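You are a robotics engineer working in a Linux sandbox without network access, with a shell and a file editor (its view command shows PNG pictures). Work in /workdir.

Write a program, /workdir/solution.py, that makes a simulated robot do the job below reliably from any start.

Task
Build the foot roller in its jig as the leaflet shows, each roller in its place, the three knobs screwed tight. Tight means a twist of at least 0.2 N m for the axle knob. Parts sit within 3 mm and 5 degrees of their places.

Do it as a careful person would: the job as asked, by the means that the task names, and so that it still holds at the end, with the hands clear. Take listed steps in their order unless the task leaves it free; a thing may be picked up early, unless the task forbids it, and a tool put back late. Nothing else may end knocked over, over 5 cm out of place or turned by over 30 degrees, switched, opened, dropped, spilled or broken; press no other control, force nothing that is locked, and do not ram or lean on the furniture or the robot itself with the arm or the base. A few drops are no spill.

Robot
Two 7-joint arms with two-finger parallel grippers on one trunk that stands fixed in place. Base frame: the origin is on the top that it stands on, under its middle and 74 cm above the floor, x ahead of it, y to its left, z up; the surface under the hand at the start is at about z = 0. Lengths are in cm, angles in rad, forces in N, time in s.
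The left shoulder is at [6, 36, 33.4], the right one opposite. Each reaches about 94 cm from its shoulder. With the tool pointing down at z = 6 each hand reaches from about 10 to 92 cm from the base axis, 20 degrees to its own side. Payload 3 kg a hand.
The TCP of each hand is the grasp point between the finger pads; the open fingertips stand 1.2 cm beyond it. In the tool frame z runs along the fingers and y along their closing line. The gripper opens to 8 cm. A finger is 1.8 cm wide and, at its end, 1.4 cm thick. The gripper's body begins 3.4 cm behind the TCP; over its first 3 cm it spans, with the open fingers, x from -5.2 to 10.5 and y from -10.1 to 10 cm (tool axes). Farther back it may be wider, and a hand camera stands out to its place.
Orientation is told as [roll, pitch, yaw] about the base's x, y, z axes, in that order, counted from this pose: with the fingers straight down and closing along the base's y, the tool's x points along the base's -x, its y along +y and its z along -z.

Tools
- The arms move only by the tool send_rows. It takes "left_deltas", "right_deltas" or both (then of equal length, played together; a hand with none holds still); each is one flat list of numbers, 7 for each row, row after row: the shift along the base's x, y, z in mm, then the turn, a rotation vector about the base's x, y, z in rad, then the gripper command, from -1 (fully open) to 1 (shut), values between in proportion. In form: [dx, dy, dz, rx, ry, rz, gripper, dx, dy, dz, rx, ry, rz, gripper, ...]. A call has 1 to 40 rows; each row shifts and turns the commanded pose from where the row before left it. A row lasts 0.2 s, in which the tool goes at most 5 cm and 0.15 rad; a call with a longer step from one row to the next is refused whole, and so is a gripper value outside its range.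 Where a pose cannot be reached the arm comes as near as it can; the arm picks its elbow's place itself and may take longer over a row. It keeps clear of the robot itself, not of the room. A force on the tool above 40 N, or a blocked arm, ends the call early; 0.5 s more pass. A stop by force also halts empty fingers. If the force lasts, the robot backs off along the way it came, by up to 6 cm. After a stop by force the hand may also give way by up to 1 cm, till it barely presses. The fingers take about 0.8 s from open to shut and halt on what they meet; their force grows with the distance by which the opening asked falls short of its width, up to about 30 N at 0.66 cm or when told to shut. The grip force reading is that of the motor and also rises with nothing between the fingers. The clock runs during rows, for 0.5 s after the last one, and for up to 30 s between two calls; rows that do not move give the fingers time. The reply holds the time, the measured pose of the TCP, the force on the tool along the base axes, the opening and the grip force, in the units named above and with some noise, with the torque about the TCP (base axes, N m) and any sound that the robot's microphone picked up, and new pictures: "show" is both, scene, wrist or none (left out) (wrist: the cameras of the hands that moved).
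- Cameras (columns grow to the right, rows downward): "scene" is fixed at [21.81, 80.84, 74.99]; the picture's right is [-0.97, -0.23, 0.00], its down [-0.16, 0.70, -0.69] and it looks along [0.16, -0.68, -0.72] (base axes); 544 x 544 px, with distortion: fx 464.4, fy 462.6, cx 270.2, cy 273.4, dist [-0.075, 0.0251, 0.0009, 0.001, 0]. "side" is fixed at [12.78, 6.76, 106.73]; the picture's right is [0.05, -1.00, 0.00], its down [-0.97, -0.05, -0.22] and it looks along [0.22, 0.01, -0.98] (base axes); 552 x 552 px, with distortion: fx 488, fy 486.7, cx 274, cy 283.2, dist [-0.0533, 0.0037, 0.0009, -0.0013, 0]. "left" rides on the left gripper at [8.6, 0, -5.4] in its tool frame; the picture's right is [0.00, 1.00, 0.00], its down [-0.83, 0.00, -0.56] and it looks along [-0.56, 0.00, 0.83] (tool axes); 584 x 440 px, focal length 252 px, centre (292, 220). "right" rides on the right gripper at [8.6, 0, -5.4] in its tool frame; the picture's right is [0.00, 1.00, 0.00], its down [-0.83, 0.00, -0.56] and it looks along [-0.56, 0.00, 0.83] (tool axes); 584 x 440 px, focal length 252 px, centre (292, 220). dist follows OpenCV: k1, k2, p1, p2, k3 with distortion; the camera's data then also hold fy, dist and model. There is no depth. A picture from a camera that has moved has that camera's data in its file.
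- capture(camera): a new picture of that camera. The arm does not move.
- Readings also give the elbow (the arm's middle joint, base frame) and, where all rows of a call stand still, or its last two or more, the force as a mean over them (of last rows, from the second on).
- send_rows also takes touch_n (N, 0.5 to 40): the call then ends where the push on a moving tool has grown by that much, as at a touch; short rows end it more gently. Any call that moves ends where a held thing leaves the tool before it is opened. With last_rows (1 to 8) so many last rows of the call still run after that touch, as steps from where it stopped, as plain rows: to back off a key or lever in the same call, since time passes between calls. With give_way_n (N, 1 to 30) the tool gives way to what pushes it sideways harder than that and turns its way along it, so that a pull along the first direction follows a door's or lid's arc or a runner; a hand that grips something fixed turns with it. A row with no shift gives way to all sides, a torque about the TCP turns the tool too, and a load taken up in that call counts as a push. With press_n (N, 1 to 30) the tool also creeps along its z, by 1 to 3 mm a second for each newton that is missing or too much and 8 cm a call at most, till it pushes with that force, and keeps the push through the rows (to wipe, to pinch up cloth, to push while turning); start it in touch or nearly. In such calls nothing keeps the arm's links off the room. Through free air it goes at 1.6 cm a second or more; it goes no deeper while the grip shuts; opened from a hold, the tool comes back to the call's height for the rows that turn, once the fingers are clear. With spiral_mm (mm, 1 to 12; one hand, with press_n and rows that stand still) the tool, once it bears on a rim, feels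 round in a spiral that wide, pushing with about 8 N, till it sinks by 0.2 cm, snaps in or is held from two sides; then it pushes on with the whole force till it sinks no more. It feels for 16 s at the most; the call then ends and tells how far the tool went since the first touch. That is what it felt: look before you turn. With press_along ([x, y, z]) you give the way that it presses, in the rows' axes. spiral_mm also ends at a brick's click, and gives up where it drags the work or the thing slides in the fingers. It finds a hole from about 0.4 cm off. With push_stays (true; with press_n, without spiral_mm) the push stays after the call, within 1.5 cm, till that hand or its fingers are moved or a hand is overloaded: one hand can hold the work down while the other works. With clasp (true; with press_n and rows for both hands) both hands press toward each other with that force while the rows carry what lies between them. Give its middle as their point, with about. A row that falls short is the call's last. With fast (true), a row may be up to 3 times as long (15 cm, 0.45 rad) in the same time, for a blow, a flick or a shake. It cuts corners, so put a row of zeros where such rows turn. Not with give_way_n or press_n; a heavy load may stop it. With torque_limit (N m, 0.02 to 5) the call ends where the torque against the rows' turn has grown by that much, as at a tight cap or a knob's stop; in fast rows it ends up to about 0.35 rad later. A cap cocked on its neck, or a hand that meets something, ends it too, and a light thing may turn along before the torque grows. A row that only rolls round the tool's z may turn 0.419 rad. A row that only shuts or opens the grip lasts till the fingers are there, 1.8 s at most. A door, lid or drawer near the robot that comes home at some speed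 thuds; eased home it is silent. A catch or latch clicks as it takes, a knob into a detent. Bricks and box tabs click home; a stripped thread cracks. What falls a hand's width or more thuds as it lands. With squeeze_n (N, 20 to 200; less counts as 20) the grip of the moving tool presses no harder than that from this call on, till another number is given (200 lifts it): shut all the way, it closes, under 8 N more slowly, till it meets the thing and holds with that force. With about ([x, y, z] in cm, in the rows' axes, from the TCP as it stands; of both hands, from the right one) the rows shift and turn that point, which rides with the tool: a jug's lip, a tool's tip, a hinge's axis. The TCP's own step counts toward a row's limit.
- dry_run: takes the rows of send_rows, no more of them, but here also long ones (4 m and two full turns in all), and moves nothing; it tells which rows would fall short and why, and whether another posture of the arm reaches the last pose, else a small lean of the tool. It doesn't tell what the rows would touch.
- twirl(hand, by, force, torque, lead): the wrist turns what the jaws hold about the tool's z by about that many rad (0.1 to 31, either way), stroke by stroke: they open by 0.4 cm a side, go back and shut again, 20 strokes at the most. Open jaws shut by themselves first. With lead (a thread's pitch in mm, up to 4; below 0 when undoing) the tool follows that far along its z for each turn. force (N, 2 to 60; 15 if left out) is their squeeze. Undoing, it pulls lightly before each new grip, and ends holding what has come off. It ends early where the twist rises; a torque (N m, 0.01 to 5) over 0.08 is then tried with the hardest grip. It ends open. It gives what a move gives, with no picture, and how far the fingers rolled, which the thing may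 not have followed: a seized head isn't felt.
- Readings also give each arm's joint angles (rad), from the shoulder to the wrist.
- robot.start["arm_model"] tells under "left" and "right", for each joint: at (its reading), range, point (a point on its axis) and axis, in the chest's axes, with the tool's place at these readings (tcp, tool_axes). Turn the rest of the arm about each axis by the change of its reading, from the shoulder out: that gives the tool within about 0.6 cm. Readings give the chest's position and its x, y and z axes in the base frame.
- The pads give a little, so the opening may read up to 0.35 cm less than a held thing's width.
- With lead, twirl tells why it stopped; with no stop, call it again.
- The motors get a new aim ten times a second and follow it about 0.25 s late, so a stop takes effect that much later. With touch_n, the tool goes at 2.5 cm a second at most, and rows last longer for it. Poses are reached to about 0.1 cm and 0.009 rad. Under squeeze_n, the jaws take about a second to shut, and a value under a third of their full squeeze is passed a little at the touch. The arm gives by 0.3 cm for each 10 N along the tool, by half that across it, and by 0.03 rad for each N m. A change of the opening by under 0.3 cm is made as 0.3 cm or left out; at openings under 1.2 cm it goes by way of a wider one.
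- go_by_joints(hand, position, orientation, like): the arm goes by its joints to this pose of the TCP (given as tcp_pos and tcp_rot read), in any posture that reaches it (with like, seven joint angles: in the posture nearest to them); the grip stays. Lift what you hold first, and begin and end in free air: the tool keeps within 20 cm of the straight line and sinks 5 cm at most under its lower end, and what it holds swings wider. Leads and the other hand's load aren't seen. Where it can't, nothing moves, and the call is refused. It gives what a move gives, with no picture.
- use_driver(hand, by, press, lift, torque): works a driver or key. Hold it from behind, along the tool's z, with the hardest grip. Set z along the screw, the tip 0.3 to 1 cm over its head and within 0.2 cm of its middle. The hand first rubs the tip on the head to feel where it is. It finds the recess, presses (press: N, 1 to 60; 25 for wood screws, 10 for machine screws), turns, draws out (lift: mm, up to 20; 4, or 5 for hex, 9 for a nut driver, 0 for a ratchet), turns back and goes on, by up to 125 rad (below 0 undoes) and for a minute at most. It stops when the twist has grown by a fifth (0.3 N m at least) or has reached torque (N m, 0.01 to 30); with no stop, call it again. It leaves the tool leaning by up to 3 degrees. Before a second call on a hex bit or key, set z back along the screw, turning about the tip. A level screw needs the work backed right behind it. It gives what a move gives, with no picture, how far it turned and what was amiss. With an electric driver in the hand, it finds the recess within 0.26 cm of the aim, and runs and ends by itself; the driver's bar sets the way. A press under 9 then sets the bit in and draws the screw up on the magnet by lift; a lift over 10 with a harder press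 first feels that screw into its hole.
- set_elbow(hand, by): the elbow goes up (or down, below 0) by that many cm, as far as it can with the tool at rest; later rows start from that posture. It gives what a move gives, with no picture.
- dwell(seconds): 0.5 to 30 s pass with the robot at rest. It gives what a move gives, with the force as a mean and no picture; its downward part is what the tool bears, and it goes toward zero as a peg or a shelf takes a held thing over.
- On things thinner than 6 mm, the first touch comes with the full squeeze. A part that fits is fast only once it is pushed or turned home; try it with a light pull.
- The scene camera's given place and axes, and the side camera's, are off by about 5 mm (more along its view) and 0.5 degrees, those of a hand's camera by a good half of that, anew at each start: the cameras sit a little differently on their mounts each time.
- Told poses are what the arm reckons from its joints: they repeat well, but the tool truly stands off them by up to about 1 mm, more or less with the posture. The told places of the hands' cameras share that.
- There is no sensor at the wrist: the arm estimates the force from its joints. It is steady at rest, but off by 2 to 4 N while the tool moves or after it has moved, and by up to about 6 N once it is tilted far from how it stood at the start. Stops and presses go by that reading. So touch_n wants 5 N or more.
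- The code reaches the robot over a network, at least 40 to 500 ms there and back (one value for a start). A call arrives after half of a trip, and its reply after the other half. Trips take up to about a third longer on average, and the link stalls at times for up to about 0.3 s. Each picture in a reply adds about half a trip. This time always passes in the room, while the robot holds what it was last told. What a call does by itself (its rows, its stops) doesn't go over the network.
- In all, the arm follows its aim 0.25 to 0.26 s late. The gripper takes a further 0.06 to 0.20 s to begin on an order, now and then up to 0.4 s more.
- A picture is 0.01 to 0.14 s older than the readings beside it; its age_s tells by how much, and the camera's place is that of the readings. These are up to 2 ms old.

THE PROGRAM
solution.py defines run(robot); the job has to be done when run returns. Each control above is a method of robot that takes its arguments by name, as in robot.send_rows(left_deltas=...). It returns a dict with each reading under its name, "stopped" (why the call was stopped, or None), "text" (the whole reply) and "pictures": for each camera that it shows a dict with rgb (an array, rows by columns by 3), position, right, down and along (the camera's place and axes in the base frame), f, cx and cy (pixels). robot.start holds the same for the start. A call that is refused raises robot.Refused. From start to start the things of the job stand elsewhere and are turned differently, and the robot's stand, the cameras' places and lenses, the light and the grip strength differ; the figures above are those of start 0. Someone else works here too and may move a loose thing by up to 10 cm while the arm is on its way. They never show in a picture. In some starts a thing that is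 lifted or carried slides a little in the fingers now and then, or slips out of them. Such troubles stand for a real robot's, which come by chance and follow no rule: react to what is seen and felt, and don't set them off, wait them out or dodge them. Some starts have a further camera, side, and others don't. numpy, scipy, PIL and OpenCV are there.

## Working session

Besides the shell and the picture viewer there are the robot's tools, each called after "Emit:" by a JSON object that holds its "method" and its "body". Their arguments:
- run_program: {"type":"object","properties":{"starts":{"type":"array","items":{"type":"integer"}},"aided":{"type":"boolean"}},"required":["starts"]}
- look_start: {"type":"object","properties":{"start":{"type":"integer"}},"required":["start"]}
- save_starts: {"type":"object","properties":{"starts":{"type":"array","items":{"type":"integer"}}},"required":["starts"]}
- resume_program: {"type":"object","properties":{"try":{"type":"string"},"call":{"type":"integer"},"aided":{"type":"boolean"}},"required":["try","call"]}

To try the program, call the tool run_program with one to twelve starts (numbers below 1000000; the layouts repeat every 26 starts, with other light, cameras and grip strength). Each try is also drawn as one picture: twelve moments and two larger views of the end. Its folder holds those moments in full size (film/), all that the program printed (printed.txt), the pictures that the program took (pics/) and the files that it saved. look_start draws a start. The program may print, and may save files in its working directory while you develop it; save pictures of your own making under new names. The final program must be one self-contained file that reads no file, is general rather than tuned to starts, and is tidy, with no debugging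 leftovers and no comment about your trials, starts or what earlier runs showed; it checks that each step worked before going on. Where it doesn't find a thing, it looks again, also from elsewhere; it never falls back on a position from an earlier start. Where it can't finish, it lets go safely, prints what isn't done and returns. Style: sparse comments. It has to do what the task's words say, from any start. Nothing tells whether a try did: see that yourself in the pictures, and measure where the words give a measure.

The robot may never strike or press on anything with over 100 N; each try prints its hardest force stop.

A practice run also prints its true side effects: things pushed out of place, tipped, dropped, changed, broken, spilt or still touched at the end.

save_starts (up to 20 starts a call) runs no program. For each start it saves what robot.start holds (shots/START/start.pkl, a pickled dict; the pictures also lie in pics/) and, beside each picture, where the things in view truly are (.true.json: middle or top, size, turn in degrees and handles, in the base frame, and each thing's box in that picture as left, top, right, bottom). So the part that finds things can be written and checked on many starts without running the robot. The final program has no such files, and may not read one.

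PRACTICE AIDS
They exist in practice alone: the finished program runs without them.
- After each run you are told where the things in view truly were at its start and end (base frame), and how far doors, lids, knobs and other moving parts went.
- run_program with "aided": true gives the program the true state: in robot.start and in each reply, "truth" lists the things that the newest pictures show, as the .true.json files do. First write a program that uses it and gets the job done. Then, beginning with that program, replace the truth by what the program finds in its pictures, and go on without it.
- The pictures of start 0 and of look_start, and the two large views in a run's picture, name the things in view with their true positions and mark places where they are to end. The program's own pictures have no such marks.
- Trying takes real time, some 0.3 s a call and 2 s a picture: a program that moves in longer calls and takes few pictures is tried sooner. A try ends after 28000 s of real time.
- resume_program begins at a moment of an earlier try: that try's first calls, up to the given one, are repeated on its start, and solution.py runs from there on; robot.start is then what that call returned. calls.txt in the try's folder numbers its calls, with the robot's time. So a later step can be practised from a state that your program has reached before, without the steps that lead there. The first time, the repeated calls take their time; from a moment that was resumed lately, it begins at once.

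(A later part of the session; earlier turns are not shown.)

```bash
cd /workdir && cat src/d_plan.py src/e_view.py
```

```text
JOINT_WEIGHT = np.array([1.0, 1.0, 0.9, 0.8, 0.4, 0.4, 0.25])
SWIVELS = (0.0, -0.5, 0.5, -1.0, 1.0)
BACK_OFF = np.array([0, 2, 4, 6.5, 9, 12, 15, 18, 21, 25, 29.0])
HOVER_Z = 19.5

# A straight way in along the fingers: its end, where it begins, and the postures on it.
Approach = namedtuple("Approach", "place axes hover postures cost")


class Planner:
    """Finds postures and paths for one arm that keep clear of the room and of the robot."""

    def __init__(self, arm, room):
        self.arm, self.room = arm, room
        self.other = self.other_foot = None
        bearing, radius, height, swivel = (grid.ravel() for grid in np.meshgrid(
            np.arange(-2.1, 2.11, 0.3), (33, 44, 56, 68), (25, 37, 48), (0, -0.8, 0.8)))
        places = arm.shoulder * [1, 1, 0] + np.c_[radius * np.cos(bearing), radius * np.sin(bearing), height]
        q, reached = arm.inverse(places, np.array([tool_axes(yaw) for yaw in bearing]), swivel)
        rolls = np.linspace(arm.low[6] + 0.4, arm.high[6] - 0.4, 6)
        self.nodes = np.vstack([np.c_[q[reached, :6], np.full(reached.sum(), roll)] for roll in rolls])

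    def slack(self, q, tool_balls, close=False, without=(), alone=False):
        """For each posture, the room that is left beyond the margins; they are narrow in close work."""
        centres, radii, link = self.arm.balls(q, tool_balls)
        tool, moving, outer = link == 7, link >= 3, link >= 5
        tips = np.r_[np.zeros(len(self.arm.link), bool), tool_balls[:, 2] > -3] if close else np.zeros_like(tool)
        margin = np.where(tips, 0.2, np.where(tool, 0.5, 1.0)) if close else np.full(len(link), 2.0)
        things = self.room.distance(centres[:, moving].reshape(-1, 3), without).reshape(len(centres), -1)
        limbs, girth = centres[:, link >= 2], radii[link >= 2]
        own = np.linalg.norm(centres[:, outer, None] - centres[:, None, (link == 1) | (link == 2)], axis=3)
        return np.min([
            (things - (radii + margin)[moving]).min(1),
            (centres[..., 2] - radii - margin)[:, moving & ~tips].min(1) - (0 if close else 3.0),
            (self.room.wall_distance(limbs) - girth).min(1) - 1.5,
            ball_gaps(limbs, girth, MAST_BALLS) - (1.0 if close else 2.0),
            ball_gaps(limbs, girth, self.other_foot if alone else self.other) - (1.5 if close else 2.5),
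            ball_gaps(centres[:, outer], radii[outer], self.arm.hull[self.arm.link == 0]) - 1.0,
            (own.min(2) - radii[outer]).min(1) - 6.3 - 3.0,
        ], axis=0)

    def other_gap(self, q, tool_balls):
        centres, radii, link = self.arm.balls(q, tool_balls)
        return ball_gaps(centres[:, link >= 2], radii[link >= 2], self.other).min()

    def approach(self, places, axes, tool_balls, near, without=(), costs=0.0):
        """The best of the given tool poses that can be come at in a straight line, or None."""
        places, costs = np.broadcast_to(places, (len(axes), 3)), np.broadcast_to(costs, len(axes))
        hulls = places[:, None] + tool_balls[:, :3] @ axes.transpose(0, 2, 1)
        gaps = self.room.distance(hulls.reshape(-1, 3), without).reshape(len(axes), -1) - tool_balls[:, 3]
        fits = np.flatnonzero(gaps.min(1) > 0.2)
        best = None
        for swivel in SWIVELS:
            if best is not None and best.cost < costs.min() + 2 * abs(swivel) + 1:
                break
            ways = {k: [] for k in fits}
            alive, q, least = fits, None, np.full(len(axes), 1.5)
            for back in BACK_OFF:
                if not len(alive):
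                    break
                at = places[alive] - back * axes[alive, :, 2]
                q, good = self.arm.inverse(at, axes[alive], swivel, q)
                least[alive] = np.minimum(least[alive], self.slack(q, tool_balls, True, without, alone=True))
                good &= least[alive] > 0
                free = good & (back >= 6) & (self.slack(q, tool_balls, alone=True) > 0)
                for k, posture, hover, is_free in zip(alive, q, at, free):
                    ways[k].append(posture)
                    cost = (costs[k] + 2 * abs(swivel) + 2 * (1.5 - least[k]) + 0.2 * max(0, HOVER_Z - hover[2])
                            + 0.15 * np.abs(posture - near).max())
                    if is_free and (best is None or cost < best.cost):
                        best = Approach(places[k], axes[k], hover, np.array(ways[k]), cost)
                good &= ~(free & (at[:, 2] >= HOVER_Z))
                alive, q = alive[good], q[good]
        return best

    def free_nodes(self, tool_balls, roll=None, alone=False):
        """The map's postures that are in free air; with a roll, only those whose last joint is near it."""
        nodes = self.nodes if roll is None else self.nodes[np.abs(self.nodes[:, 6] - roll) < 1.0]
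        return nodes[self.slack(nodes, tool_balls, alone=alone) > 0.3]

    def sweep(self, a, b):
        return np.linspace(a, b, 2 + int(np.abs((b - a) * JOINT_WEIGHT).sum() / 0.04))

    def path(self, start, goal, tool_balls, alone=False):
        """Postures from start to goal with clear straight joint moves between them, or None."""
        return self.search(start, goal, tool_balls, alone, 0.3) or self.search(start, goal, tool_balls, alone, 1.1)

    def search(self, start, goal, tool_balls, alone, give):
        """The margins may give by that much, and near the two ends by what they lack there."""
        ends = np.minimum(self.slack(np.array([start, goal]), tool_balls, alone=alone), 0)

        def clear(a, b):
            lacks = [lack for lack, end in zip(ends, (start, goal)) if np.array_equal(a, end) or np.array_equal(b, end)]
            floor = min([-give] + [lack - 0.3 for lack in lacks])
            return self.slack(self.sweep(a, b), tool_balls, alone=alone).min() >= floor

        if clear(start, goal):
            return [start, goal]
        nodes = np.vstack([start, goal, self.free_nodes(tool_balls, alone=alone)])
        lengths = cdist(nodes * JOINT_WEIGHT, nodes * JOINT_WEIGHT)
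        edges = np.zeros_like(lengths)
        for k, row in enumerate(lengths):
            nearest = np.argsort(row)[1:80 if k < 2 else 25]
            edges[k, nearest] = edges[nearest, k] = row[nearest] + 0.2
        checked = set()
        for _ in range(200):
            before = dijkstra(csr_matrix(edges), indices=1, return_predecessors=True)[1]
            if before[0] < 0:
                return None
            route = [0]
            while route[-1] != 1:
                route.append(before[route[-1]])
            for a, b in zip(route, route[1:]):
                if (a, b) not in checked and not clear(nodes[a], nodes[b]):
                    edges[a, b] = edges[b, a] = 0
                    break
                checked.add((a, b))
            else:
                short = [0]
                while short[-1] < len(route) - 1:
                    here = short[-1]
                    short.append(next(k for k in range(len(route) - 1, here, -1)
                                      if k == here + 1 or clear(nodes[route[here]], nodes[route[k]])))
                return [nodes[route[k]] for k in short]
        return None


CAMERA_PLACE = np.array([8.6, 0.0, -5.4])
CAMERA_AXES = np.array([[0.0, 1.0, 0.0], [-0.828, 0.0, -0.561], [-0.561, 0.0, 0.828]]).T


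class View:
    """A picture with its camera. Colours are log ratios, counted from those of the blue table."""

    def __init__(self, picture, mount=np.zeros(6)):
        self.told_place = np.array(picture["position"], float)
        self.told_axes = Rotation.from_matrix(np.transpose([picture[k] for k in ("right", "down", "along")])).as_matrix()
        self.focal = np.array([picture["f"], picture.get("fy", picture["f"])])
        self.centre = np.array([picture["cx"], picture["cy"]]) - 0.5
        self.lens = np.array(picture.get("dist", np.zeros(5)))
        self.remount(mount)

        self.rgb = np.asarray(picture["rgb"], np.float32)
        self.size = np.array(self.rgb.shape[1::-1])
        red, green, blue = np.log(cv2.GaussianBlur(self.rgb, (0, 0), 0.8) + 10).transpose(2, 0, 1)
        tones = np.dstack([blue - red, green - (red + blue) / 2, (red + green + blue) / 3])
        lit = tones[..., 2] > np.percentile(tones[..., 2], 75) - 1.0
        table = lit & (np.abs(tones[..., 0] - np.percentile(tones[lit, 0], 97)) < 0.12) & (tones[..., 1] < 0.2)
        self.tones = tones - np.median(tones[table], axis=0)
        blue, green, light = self.tones.transpose(2, 0, 1)
        grey = (blue > -0.5) & (blue < -0.13) & (np.abs(green) < 0.12)
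        wood = (blue < -0.49) & (green > -0.035) & (green < 0.18)
        self.colours = {name: mask.astype(np.float32) for name, mask in {
            "table": (blue > -0.13) & (np.abs(green) < 0.14) & (light > -0.85),
            "jig": grey & (light > -0.2), "knob": grey & (light < -0.2), "studded": green > 0.18,
            "ridged": (blue < -0.49) & (green <= -0.035), "fluted": wood, "wood": wood}.items()}
        self.coolness = self.rgb[..., 2] - self.rgb[..., 0]
        self.darkness = -self.rgb[..., :2].mean(2)
        self.open = np.ones_like(self.coolness)

    def remount(self, mount):
        """Corrects the told camera pose by a shift and a turn in the camera's own axes."""
        self.place = self.told_place + self.told_axes @ mount[:3]
        self.axes = self.told_axes @ turn(mount[3:])

    def project(self, points):
        local = (np.asarray(points, float) - self.place) @ self.axes
        flat = local[..., :2] / np.maximum(local[..., 2:], 1e-3)
        if self.lens.any():
            flat = np.clip(flat, -1.2, 1.2)
            x, y, square = flat[..., 0], flat[..., 1], (flat ** 2).sum(-1)
            k1, k2, p1, p2, k3 = self.lens
            gain = 1 + square * (k1 + square * (k2 + square * k3))
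            flat = np.stack([x * gain + 2 * p1 * x * y + p2 * (square + 2 * x * x),
                             y * gain + 2 * p2 * x * y + p1 * (square + 2 * y * y)], -1)
        return np.clip(self.centre + self.focal * flat, -1e4, 1e4)

    def inside(self, pixels, border=2):
        return ((pixels >= border) & (pixels < self.size - 1 - border)).all(-1)

    def steepness(self, points):
        rays = self.place - points
        return rays[..., 2] / np.linalg.norm(rays, axis=-1)

    def pixel_size(self, point):
        return np.linalg.norm(self.place - point) / self.focal[0]

    def cover(self, balls, solids=()):
        """Marks what the robot and other tall things hide."""
        hidden = np.zeros(self.rgb.shape[:2], np.uint8)
        depths = (balls[:, :3] - self.place) @ self.axes[:, 2]
        for pixel, depth, radius in zip(self.project(balls[:, :3]), depths, balls[:, 3]):
            if depth > radius + 1 and np.abs(pixel).max() < 1500:
                cv2.circle(hidden, tuple(int(v) for v in pixel), int(self.focal[0] * (radius + 0.5) / depth), 1, -1)
        for points in solids:
            ahead = points[(points - self.place) @ self.axes[:, 2] > 2]
            if len(ahead) > 2:
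                cv2.fillConvexPoly(hidden, cv2.convexHull(self.project(ahead).astype(np.int32)), 1)
        self.open = 1.0 - hidden.astype(np.float32)

    def shows(self, points, border=2):
        pixels = self.project(points)
        return self.inside(pixels, border) & (sample(self.open, pixels) > 0.5)

    def share(self, colour, points):
        """How much of the given points has that colour."""
        return sample(self.colours[colour], self.project(points)).mean()


def sample(image, pixels, method=cv2.INTER_LINEAR):
    grid = np.ascontiguousarray(pixels.reshape(len(pixels) if pixels.ndim > 1 else 1, -1, 2), np.float32)
    values = cv2.remap(image, grid, None, method, borderMode=cv2.BORDER_REPLICATE)
    return values.reshape(pixels.shape[:-1] + image.shape[2:])
```

```bash
cd /workdir && cat src/f_find.py src/f_scene.py
```

```text
CELL = 0.4
GROUND = np.stack(np.meshgrid(np.arange(-16, 100, CELL), np.arange(-104, 104, CELL), 0.0, indexing="ij"), -1)[:, :, 0]


def box(length, width, height):
    return np.array([[x * length / 2, y * width / 2, z] for z in (0, height) for x in (-1, 1) for y in (-1, 1)])


def rings(*profile, count=24):
    angles = np.arange(count) * 2 * np.pi / count
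    return np.vstack([np.c_[r * np.cos(angles), r * np.sin(angles), np.full(count, z)] for r, z in profile])


SOLIDS = {"jig": box(*JIG), "knob": rings((1.3, 0), (1.3, 1.2), (0.9, 1.6)),
          "leaflet": np.array([[x * LEAFLET[0] / 2, y, z] for x in (-1, 1) for y, z in
                               ((0, 0), (LEAFLET[1] / 2, LEAFLET[2] / 2), LEAFLET[1:], (LEAFLET[1] - 3, 0))]),
          **{kind: box(17.51, 5.17, 1.52) for kind in BOARDS},
          **{kind: rings((1.7, 0), (2.1, 0.6), (2.1, 3.0), (1.7, 3.6)) for kind in ROLLERS}}


def find_edges(view, points, reach, colour=None, by_light=False):
    """Follows the outline of a convex solid and seeks its edge in the picture, up to reach cm aside.

    Gives, for each spot on the outline: its weights on the points, the outward normal, the edge's pixel,
    and whether an edge was found. Without a colour, the edge is that between the table and anything else.
    """
    corners = view.project(points)
    order = cv2.convexHull(corners.astype(np.float32), returnPoints=False)[:, 0]
    sides = corners[np.roll(order, -1)] - corners[order]
    lengths = np.linalg.norm(sides, axis=1) + 1e-9
    run = np.linspace(0, lengths.sum(), int(np.clip(lengths.sum() / 3, 24, 240)), endpoint=False)
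    side = np.searchsorted(np.cumsum(lengths), run, "right")
    part = ((run - (np.cumsum(lengths) - lengths)[side]) / lengths[side])[:, None]
    weights = np.eye(len(points))[order[side]] * (1 - part) + np.eye(len(points))[np.roll(order, -1)[side]] * part
    spots, along = view.project(weights @ points), sides[side] / lengths[side, None]
    normals = along[:, ::-1] * [1, -1]

    span = np.ceil(max(reach / view.pixel_size(points.mean(0)), 2.0)) + 1
    steps = np.arange(-span, span + 0.01, 0.25)
    lines = spots[:, None] + normals[:, None] * steps[:, None]
    image = view.darkness if by_light else view.coolness
    profile = sum(sample(image, lines + k * along[:, None], cv2.INTER_CUBIC) for k in (-1, 0, 1)) / 3
    own = view.colours[colour] if colour else 1 - view.colours["table"]
    inner, outer = (sample(own, lines[:, 4:-4] + k * normals[:, None]) for k in (-2.5, 3.5))
    slope = profile[:, 8:] - profile[:, :-8]
    rated = np.where((inner > 0.5) & (outer < 0.5), slope, 0)
    peak, rows = rated[:, 1:-1].argmax(1) + 1, np.arange(len(spots))
    before, top, after = (slope[rows, peak + k] for k in (-1, 0, 1))
    offsets = steps[peak + 4] + 0.125 * np.clip((before - after) / np.minimum(before - 2 * top + after, -1e-6), -1, 1)
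    edges = spots + normals * offsets[:, None]
    found = (rated[rows, peak] > 3) & (top >= before) & (top >= after)
    return weights, normals, edges, found & view.inside(edges, 4) & (sample(view.open, edges) > 0.5)


def fit_outline(views, model, guess, doubt, reaches, colour=None, by_light=False):
    """Adjusts the values that model turns into a solid until its outline lies on the pictures' edges.

    Doubt is how far each value may stray. Gives the values and the share of the outline that bears them out.
    """
    values, doubt, support = np.array(guess, float), np.array(doubt), 0.0
    for reach in reaches:
        points = model(values)
        seen = [(view, *find_edges(view, points, reach, colour, by_light)) for view in views]
        if sum(found.sum() for *_, found in seen) < 10:
            return values, 0.0
        pixel = np.mean([view.pixel_size(points.mean(0)) for view in views])

        def misses(trial):
            solid = model(trial)
            return np.concatenate([((view.project(weights[found] @ solid) - edges[found]) * normals[found]).sum(1)
                                   for view, weights, normals, edges, found in seen])

        for scale in np.array([3, 1.5, 1, 1]) * max(0.4, 0.25 * reach / pixel):
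            miss = misses(values)
            jac = np.array([(misses(values + step) - miss) * 1e3 for step in np.diag(doubt) / 1e3])
            weighted = jac * 0.2 / (1 + (miss / scale) ** 2)
            values = values - doubt * np.linalg.solve(weighted @ jac.T + np.eye(len(values)),
                                                      weighted @ miss + (values - guess) / doubt)
        support = (np.abs(misses(values)) < max(1.3, 0.25 / pixel)).sum() / sum(len(found) for *_, found in seen)
    return values, support


def fit_thing(views, thing, reaches=(1.0, 0.5), colour=None):
    """A copy of the thing, moved on its level to where the pictures show it, and the support for that."""
    def placed(values):
        return Thing(thing.kind, [*values[:2], thing.place[2]], values[2])

    doubt = 3.0, 3.0, 1e-6 if thing.kind in ROUND else 0.3
    values, support = fit_outline(views, lambda v: placed(v).world(SOLIDS[thing.kind]),
                                  [*thing.place[:2], thing.yaw], doubt, reaches, colour)
    return placed(values), support


def fit_mount(views, jig):
    """How a hand's camera really sits and where the jig is, from views of its top face; and the support."""
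    face = box(*JIG[:2], JIG[2] - 0.1)[4:]

    def model(values):
        for view in views:
            view.remount(values[:6])
        return Thing("jig", [*values[6:8], 0], values[8]).world(face)

    jig = fit_thing(views[:2], jig, (2.0, 1.0))[0]
    values, support = fit_outline(views, model, [0] * 6 + [*jig.place[:2], jig.yaw],
                                  [0.25, 0.25, 0.4] + [0.005] * 3 + [5, 5, 1], (1.5, 0.8, 0.4, 0.3), by_light=True)
    return values[:6], Thing("jig", [*values[6:8], 0], values[8]), support


def find_hole(view, centre, axes, radius, reach):
    """The middle of a dark round hole in the plane through centre, and how much darker than its rim it is."""
    step = radius / 12
    ticks = np.arange(-round(reach / step) - 24, round(reach / step) + 25) * step
    grid = centre + np.stack(np.meshgrid(ticks, ticks, 0.0, indexing="ij"), -1)[:, :, 0] @ axes.T
    light = np.log(10 - sample(view.darkness, view.project(grid)))
    disc, inner, outer = (patch(1, 0, 0, 0, rounding=size, size=22) for size in (12, 13, 21))
    rim = outer & ~inner
    rows, columns = np.indices(rim.shape) - 22
    sides = [average(light, rim & half) for half in (rows > 6, rows < -6, columns > 6, columns < -6)]
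    darker = (np.min(sides, axis=0) - average(light, disc))[24:-24, 24:-24]
    scores = (np.mean(sides, axis=0) - average(light, disc))[24:-24, 24:-24] + 0.3 * darker
    cell = np.unravel_index(scores.argmax(), scores.shape)
    return grid[24:-24, 24:-24][cell], darker[cell]


def patch(step, yaw, length, width, centre=(0, 0), rounding=0.0, size=14):
    """A mask of a turned rectangle with round corners; its rows run along x, its columns along y."""
    ticks = np.arange(-round(size / step), round(size / step) + 1) * step
    points = np.stack(np.meshgrid(ticks, ticks, indexing="ij"), -1) @ turn(UP * yaw)[:2, :2] - centre
    return outside(np.abs(points[..., 0]) - length / 2, np.abs(points[..., 1]) - width / 2) <= rounding


def average(image, mask):
    return cv2.filter2D(image, -1, mask.astype(np.float32) / mask.sum(), borderType=cv2.BORDER_CONSTANT)


def peaks(scores, least, apart):
    """Cells of the local bests, the best first."""
    scores, cells = scores.copy(), []
    while scores.max() > least and len(cells) < 8:
        row, column = np.unravel_index(scores.argmax(), scores.shape)
        cells.append((row, column))
        cv2.circle(scores, (int(column), int(row)), int(apart), -1.0, -1)
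    return cells


def ends_there(view, thing):
    """Whether both ends of a board or of the jig are in sight, and where they should be."""
    colour, half = "jig" if thing.kind == "jig" else "wood", OUTLINES[thing.kind][0]
    for end in (-1, 1):
        within, beyond = (thing.world([[end * (half + out), y, 0.8] for y in (-1.8, -0.9, 0, 0.9, 1.8)]) for out in (-1, 1.8))
        if view.shows(beyond).mean() < 0.5 or view.share(colour, within) < 0.35 or view.share(colour, beyond) > 0.65:
            return False
    return True


def axle_contrast(view, board):
    """How far thin rods stand out from their background where a board's axles would be."""
    rods = board.world([[x, 0, z] for x in (-PITCH, 0, PITCH) for z in np.arange(3.5, 12.6)])
    rods = rods[view.shows(rods, 8)]
    if len(rods) < 6:
        return None
    aside = np.cross(view.place - rods, UP)
    aside /= np.linalg.norm(aside, axis=1, keepdims=True)
    tones = sample(view.tones, view.project(rods[:, None] + aside[:, None] * np.c_[[-1.0, 1.0, -0.25, 0, 0.25]]))
    contrast = np.linalg.norm(tones[:, 2:, None] - tones[:, None, :2], axis=3).min(2).max(1)
    return np.median(contrast)


def find_things(view, with_jig=False):
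    """The parts that a picture shows standing on the table."""
    step, ground = CELL, GROUND + 1.2 * UP
    valid = view.shows(ground) & (view.steepness(ground) > 0.5)
    if valid.sum() < 500:
        return []
    column, row, columns, rows = cv2.boundingRect(valid.astype(np.uint8))
    ground, valid = (grid[row:row + rows, column:column + columns] for grid in (ground, valid))
    pixels = view.project(ground)
    maps = {name: sample(mask, pixels) * valid for name, mask in view.colours.items()}

    guesses, yaws = [], np.arange(30) * np.pi / 30
    for kind, colour, (length, width, _) in [("side board", "wood", BOARD)] + [("jig", "jig", JIG)] * with_jig:
        scores = []
        for yaw in yaws:
            inner = patch(step, yaw, length, width)
            band = patch(step, yaw, length + 3, width + 3) & ~inner
            scores.append(average(maps[colour] - maps["table"], inner) + average(maps["table"] - maps[colour], band) / 2)
        scores = np.array(scores)
        guesses += [Thing(kind, ground[cell] * [1, 1, 0], yaws[scores[(..., *cell)].argmax()])
                    for cell in peaks(scores.max(0), 0.72, 4.5 / step)]
    for kind in ROUND:
        radius = OUTLINES[kind][2]
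        inner = patch(step, 0, 0, 0, rounding=radius, size=4.4)
        band = patch(step, 0, 0, 0, rounding=radius + 1.6, size=4.4) & ~inner
        spill = average(maps[kind], band)
        scores = (average(maps[kind], inner) + (average(maps["table"], band) - spill) / 2) * (spill < 0.36)
        guesses += [Thing(kind, ground[cell] * [1, 1, 0]) for cell in peaks(scores, 0.72, 1.7 * radius / step)]

    things = []
    for guess in guesses:
        if any(thing.covers(guess.place, 1.0) for thing in things):
            continue
        thing, support = fit_thing([view], guess)
        if support < 0.5 or np.linalg.norm(thing.place - guess.place) > 2.5:
            continue
        if not (view.shows(thing.world(SOLIDS[thing.kind])).mean() > 0.9 if thing.kind in ROUND
                else ends_there(view, thing)):
            continue
        if thing.kind in BOARDS:
            contrast = axle_contrast(view, thing)
            if contrast is None:
                continue
            thing.kind = "axle board" if contrast > 0.155 else "side board"
        thing.blur = view.pixel_size(thing.place) / view.steepness(thing.place)
        things.append(thing)
    return things


def find_leaflet(views, table):
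    """The leaning sheet: its lower edge has table in front and at both ends, and none behind."""
    seen, width, best = table[::2, ::2].astype(np.float32), LEAFLET[0], (0.0, None)
    for yaw in np.radians(np.arange(-170, -9, 2.5)):
        behind, front, left, right = (average(seen, patch(2 * CELL, yaw, *size, centre, size=26)) for size, centre in (
            ((width - 4, 6), (0, 4)), ((width, 2), (0, -1.5)),
            ((3, 4), (-width / 2 - 2, 0.5)), ((3, 4), (width / 2 + 2, 0.5))))
        scores = (2 * front + left + right) / 4 - 2 * behind
        cell = np.unravel_index(scores.argmax(), scores.shape)
        if scores[cell] > best[0]:
            best = scores[cell], Thing("leaflet", GROUND[::2, ::2][cell], yaw)
    if best[0] < 0.7:
        return None
    return fit_thing(views, best[1], (3.0, 1.5, 0.8))[0]


WALL_NORMALS = np.array([heading(angle)[:2] for angle in np.radians(np.arange(-100, 100.1, 2.5))])


class Scene(Room):
    """The room as the pictures so far show it. A wall may stand wherever the table has not been seen to go on."""

    def __init__(self):
        super().__init__()
        self.table = np.zeros(GROUND.shape[:2], bool)
        self.walls = np.c_[WALL_NORMALS, np.zeros(len(WALL_NORMALS))]
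        self.jig = None

    def widen(self, balls):
        self.walls[:, 2] = np.maximum(self.walls[:, 2], (balls[:, :2] @ WALL_NORMALS.T + balls[:, 3:]).max(0))

    def loose(self, *kinds):
        return [thing for thing in self.things if thing.kind in kinds and not thing.built]

    def screens(self, with_build):
        """Solids that hide what lies behind them."""
        prisms = MAST_FOOT + [row for thing in self.things if thing.built and with_build for row in thing.prisms()]
        solids = [Thing("", [x, y, 0], yaw).world(box(2 * (length + rounding), 2 * (width + rounding), top))
                  for x, y, yaw, length, width, rounding, top in prisms]
        return solids + ([self.leaflet.world(SOLIDS["leaflet"])] if self.leaflet else [])

    def chart(self, view):
        clean = cv2.morphologyEx(view.colours["table"].astype(np.uint8), cv2.MORPH_OPEN, np.ones((3, 3), np.uint8))
        _, labels, stats, _ = cv2.connectedComponentsWithStats(clean)
        large = (clean > 0) & (stats[labels, cv2.CC_STAT_AREA] > 1500)
        seen = view.shows(GROUND) & (view.steepness(GROUND) > 0.42)
        seen &= sample(large.astype(np.float32), view.project(GROUND)) > 0.9
        self.table |= seen
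        points = GROUND[cv2.erode(seen.astype(np.uint8), np.ones((3, 3), np.uint8)) > 0][::5]
        if len(points):
            doubt = 0.018 * np.linalg.norm(points - view.place, axis=1) / view.steepness(points)
            self.widen(np.c_[points, 2.8 - doubt])

    def update(self, view):
        """Takes in what a picture shows; gives the things that it found."""
        self.chart(view)
        for thing in self.loose(*BOARDS, *ROUND):
            core = thing.world(0.5 * SOLIDS[thing.kind] + UP * OUTLINES[thing.kind][3] / 4)
            if view.shows(core).all() and view.steepness(thing.place) > 0.5 and view.share("table", core) > 0.7:
                self.things.remove(thing)
        found = []
        for thing in find_things(view, self.jig is None):
            if thing.kind == "jig":
                thing.built, self.jig = True, thing
            elif any(other.covers(thing.place, 0.5) for other in self.things
                     if other.built or (other.kind in BOARDS and thing.kind in ROUND)):
                continue
            olds = [old for old in self.loose(*BOARDS, *ROUND)
                    if old.covers(thing.place, 1.0) or thing.covers(old.place, 1.0) or old.kind == thing.kind in BOARDS]
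            same = [old for old in olds if np.linalg.norm(old.place - thing.place) < 1.5 and old.blur < 0.7 * thing.blur]
            found.append(same[0] if same else thing)
            self.things = [old for old in self.things if old not in olds] + found[-1:]
        return found
```

```bash
cd /workdir && cat src/g_hand.py
```

```text
# How each part is taken: the TCP's height over its foot, the opening, and the widths that mean it is held.
Grip = namedtuple("Grip", "height opening least most")
GRIPS = {"axle board": Grip(13.0, 3.5, 0.55, 1.3), "side board": Grip(1.45, 7.0, 4.8, 5.45),
         "knob": Grip(1.5, 4.8, 2.15, 3.0), **{kind: Grip(2.7, 6.2, 3.8, 4.7) for kind in ROLLERS}}


class Hold(namedtuple("Hold", "thing place axes")):
    """A part in the fingers, with its foot's place and its axes in the tool's frame."""

    def balls(self):
        hull = self.thing.balls()
        return np.c_[self.place + hull[:, :3] @ self.axes.T, hull[:, 3]]

    def tool_pose(self, place, yaw):
        """Where the tool has to be for the part to stand upright at a place."""
        axes = turn(UP * yaw) @ self.axes.T
        return place - axes @ self.place, axes


def fit_hold(view, place, axes, hold):
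    """How a board sits in the fingers, by its outline."""
    def moved(values):
        swing = turn(values[3:])
        return Hold(hold.thing, swing @ hold.place + values[:3], swing @ hold.axes)

    def model(values):
        trial = moved(values)
        return place + (trial.place + SOLIDS[hold.thing.kind] @ trial.axes.T) @ axes.T

    doubt = [0.1, 0.02, 0.5, 0.01, 0.01, 0.1] if hold.thing.kind == "axle board" else [0.5, 0.02, 0.3, 0.003, 0.05, 0.003]
    values, support = fit_outline([view], model, np.zeros(6), doubt, (1.2, 0.6, 0.3), "wood")
    print("hold", hold.thing.kind, values.round(3), round(support, 2))
    return moved(values)


class Hand:
    """One arm: its readings, the pose last asked of it, and its moves."""

    def __init__(self, robot, name, room):
        self.robot, self.name = robot, name
        self.arm = Arm(robot.start, name)
        self.planner = Planner(self.arm, room)
        self.other = self.hold = self.way = self.jig = None
        self.mount = np.zeros(6)
        self.opening = 8.0
        self.read(robot.start)
        self.aim = self.place, self.axes

    def pair(self, other):
        self.other = other
        self.planner.other_foot = np.vstack([other.arm.hull[other.arm.link == 0], [[*other.arm.shoulder, 6.8]]])

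    def read(self, reply):
        self.place = np.array(reply[self.name + "_tcp_pos"])
        self.axes = Rotation.from_euler("xyz", reply[self.name + "_tcp_rot"]).as_matrix() @ DOWN_POSE
        self.q = np.array(reply[self.name + "_joint angles"])
        self.gap = reply[self.name + "_finger_gap"]
        self.moment = np.array(reply[self.name + "_moment"])
        return reply

    def check_hold(self):
        if self.hold and self.gap < GRIPS[self.hold.thing.kind].least:
            lost, self.hold = self.hold, None
            raise Slipped(lost.thing.kind, self.place + self.axes @ lost.place)

    def held_place(self):
        return self.place + self.axes @ self.hold.place

    def tool_balls(self, loaded=True):
        load = [self.hold.balls()] if self.hold and loaded else []
        return np.vstack([HAND_BALLS, finger_balls(max(self.gap, self.opening)), *load])

    def hull(self, q=None, loaded=True):
        centres, radii, _ = self.arm.balls(self.q if q is None else q, self.tool_balls(loaded))
        return np.c_[centres.reshape(-1, 3), np.tile(radii, len(centres))]

    def rows(self, shift=np.zeros(3), twist=np.zeros(3), count=1, **options):
        row = [*(10 * shift / count), *(twist / count), 1 - self.opening / 4]
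        return self.read(self.robot.send_rows(**{self.name + "_deltas": [float(v) for v in row] * count}, **options))

    def line(self, place, axes=None, step=3.0, **options):
        """Goes straight to a pose; False if something stopped it on the way."""
        start, axes = self.aim[0], self.aim[1] if axes is None else axes
        shift, twist = place - start, turn_between(self.aim[1], axes)
        count = int(np.clip(np.ceil(max(np.linalg.norm(shift) / step, np.linalg.norm(twist) / 0.1)), 1, 40))
        stopped = self.rows(shift, twist, count, **options)["stopped"]
        miss = np.linalg.norm(self.place - place)
        if stopped:
            part = np.clip((self.place - start) @ shift / max(shift @ shift, 1e-6), 0, 1)
            self.aim = start + part * shift, turn(part * twist) @ self.aim[1]
        elif miss > 0.2 or np.linalg.norm(turn_between(self.axes, axes)) > 0.03:
            self.aim = self.place, self.axes
        else:
            self.aim = np.array(place), axes
        self.check_hold()
        return not stopped and miss < 0.6

    def shift(self, by, twist=np.zeros(3), **options):
        return self.line(self.aim[0] + by, turn(twist) @ self.aim[1], **options)

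    def feel(self):
        """Presses down and feels round in a spiral."""
        self.rows(count=2, press_n=10, spiral_mm=4)
        self.aim = self.place, self.aim[1]
        self.check_hold()

    def twirl(self):
        reply = self.read(self.robot.twirl(hand=self.name, by=14, force=15, torque=0.35, lead=1.0))
        self.aim, self.opening = (self.place, self.axes), self.gap
        return reply

    def grip(self, opening):
        self.opening = opening
        self.rows()

    def let_go(self):
        hold, self.hold = self.hold, None
        self.grip(GRIPS[hold.thing.kind].opening)

    def enter(self, way):
        """Goes to where a straight way in begins."""
        self.travel(way.postures[-1], way.postures)
        self.way = way

    def leave(self):
        """Goes back out of the straight way that it is on."""
        if self.way:
            hover, axes = self.way.hover, self.way.axes
            left = max(0.0, (self.aim[0] - hover) @ axes[:, 2])
            self.shift(-left * axes[:, 2])
            if np.linalg.norm(self.place - hover) > 1.0 and not self.line(hover, axes):
                raise Trouble(f"the {self.name} hand can't back out")
            self.way = None

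    def hop(self, q):
        """Goes by the joints to a posture; False if the robot won't."""
        (place,), (axes,) = self.arm.forward(q)
        angles = Rotation.from_matrix(axes @ DOWN_POSE).as_euler("xyz")
        try:
            reply = self.read(self.robot.go_by_joints(hand=self.name, position=place.tolist(),
                                                      orientation=angles.tolist(), like=q.tolist()))
        except self.robot.Refused:
            return False
        arrived = not reply["stopped"] and np.linalg.norm(self.place - place) < 0.6
        self.aim = (place, axes) if arrived else (self.place, self.axes)
        self.check_hold()
        if not arrived:
            raise Trouble(f"the {self.name} arm was stopped on its way")
        return True

    def follow(self, goal):
        """Makes a straight joint move; what the robot won't do by its joints is done in short lines."""
        for _ in range(16):
            if self.hop(goal):
                return
            (place,), (axes,) = self.arm.forward(goal)
            left = np.linalg.norm(place - self.place) / 9 + np.linalg.norm(turn_between(self.axes, axes))
            if left > 2 and self.hop((self.q + goal) / 2):
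                continue
            (place,), (axes,) = self.arm.forward(self.q + (goal - self.q) / max(1.0, left))
            if not self.line(place, axes):
                break
            print("slid", left, self.q, goal)
            if left <= 1:
                return
        raise Trouble(f"the {self.name} arm can't go on")

    def stages(self, a, b):
        """Splits a joint move until each piece stays near its straight line."""
        way = self.arm.forward(np.linspace(a, b, 9))[0]
        bulge = np.linalg.norm(way - np.linspace(way[0], way[-1], 9), axis=1).max()
        if bulge < 9 and way[:, 2].min() > min(way[0, 2], way[-1, 2]) - 2.5 and np.abs(b - a).max() < 3.0:
            return [b]
        return self.stages(a, (a + b) / 2) + self.stages((a + b) / 2, b)

    def travel(self, goal, then=(), polite=False):
        """Goes to a posture through free air. The other arm makes room, also for the postures in then."""
        self.leave()
        path = None if polite else self.planner.path(self.q, goal, self.tool_balls(), alone=True)
        if path:
            swept = [self.planner.sweep(a, b)[::3] for a, b in zip(path, path[1:])]
            self.other.avoid(self.hull(np.vstack([*swept, goal, *then])))
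        self.planner.other = self.other.hull()
        path = self.planner.path(self.q, goal, self.tool_balls())
        if not path or self.planner.other_gap(np.vstack([goal, *then]), self.tool_balls()) < 0.5:
            raise Trouble(f"the {self.name} arm finds no clear way")
        for a, b in zip(path, path[1:]):
            for q in self.stages(a, b):
                self.follow(q)

    def avoid(self, balls):
        """Moves this arm out of the way of the given balls, if it is in it."""
        def gaps(q):
            centres, radii, link = self.arm.balls(q, self.tool_balls())
            lower = ball_gaps(centres[:, link == 1], radii[link == 1], balls)
            return np.minimum(ball_gaps(centres[:, link > 1], radii[link > 1], balls), 3 * lower)

        balls = balls[np.unique(np.round(balls / 2.5), axis=0, return_index=True)[1]]
        if gaps(self.q)[0] > 4.5:
            return
        self.planner.other = self.other.hull()
        nodes = self.planner.free_nodes(self.tool_balls(), self.q[6])
        room = gaps(nodes)
        merit = np.minimum(room, 6) + 0.3 * np.minimum(room, 20) - np.linalg.norm((nodes - self.q) * JOINT_WEIGHT, axis=1)
        for k in np.argsort(-merit)[:4]:
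            if room[k] > gaps(self.q)[0] + 0.5 and self.planner.path(self.q, nodes[k], self.tool_balls()):
                return self.travel(nodes[k], polite=True)
```

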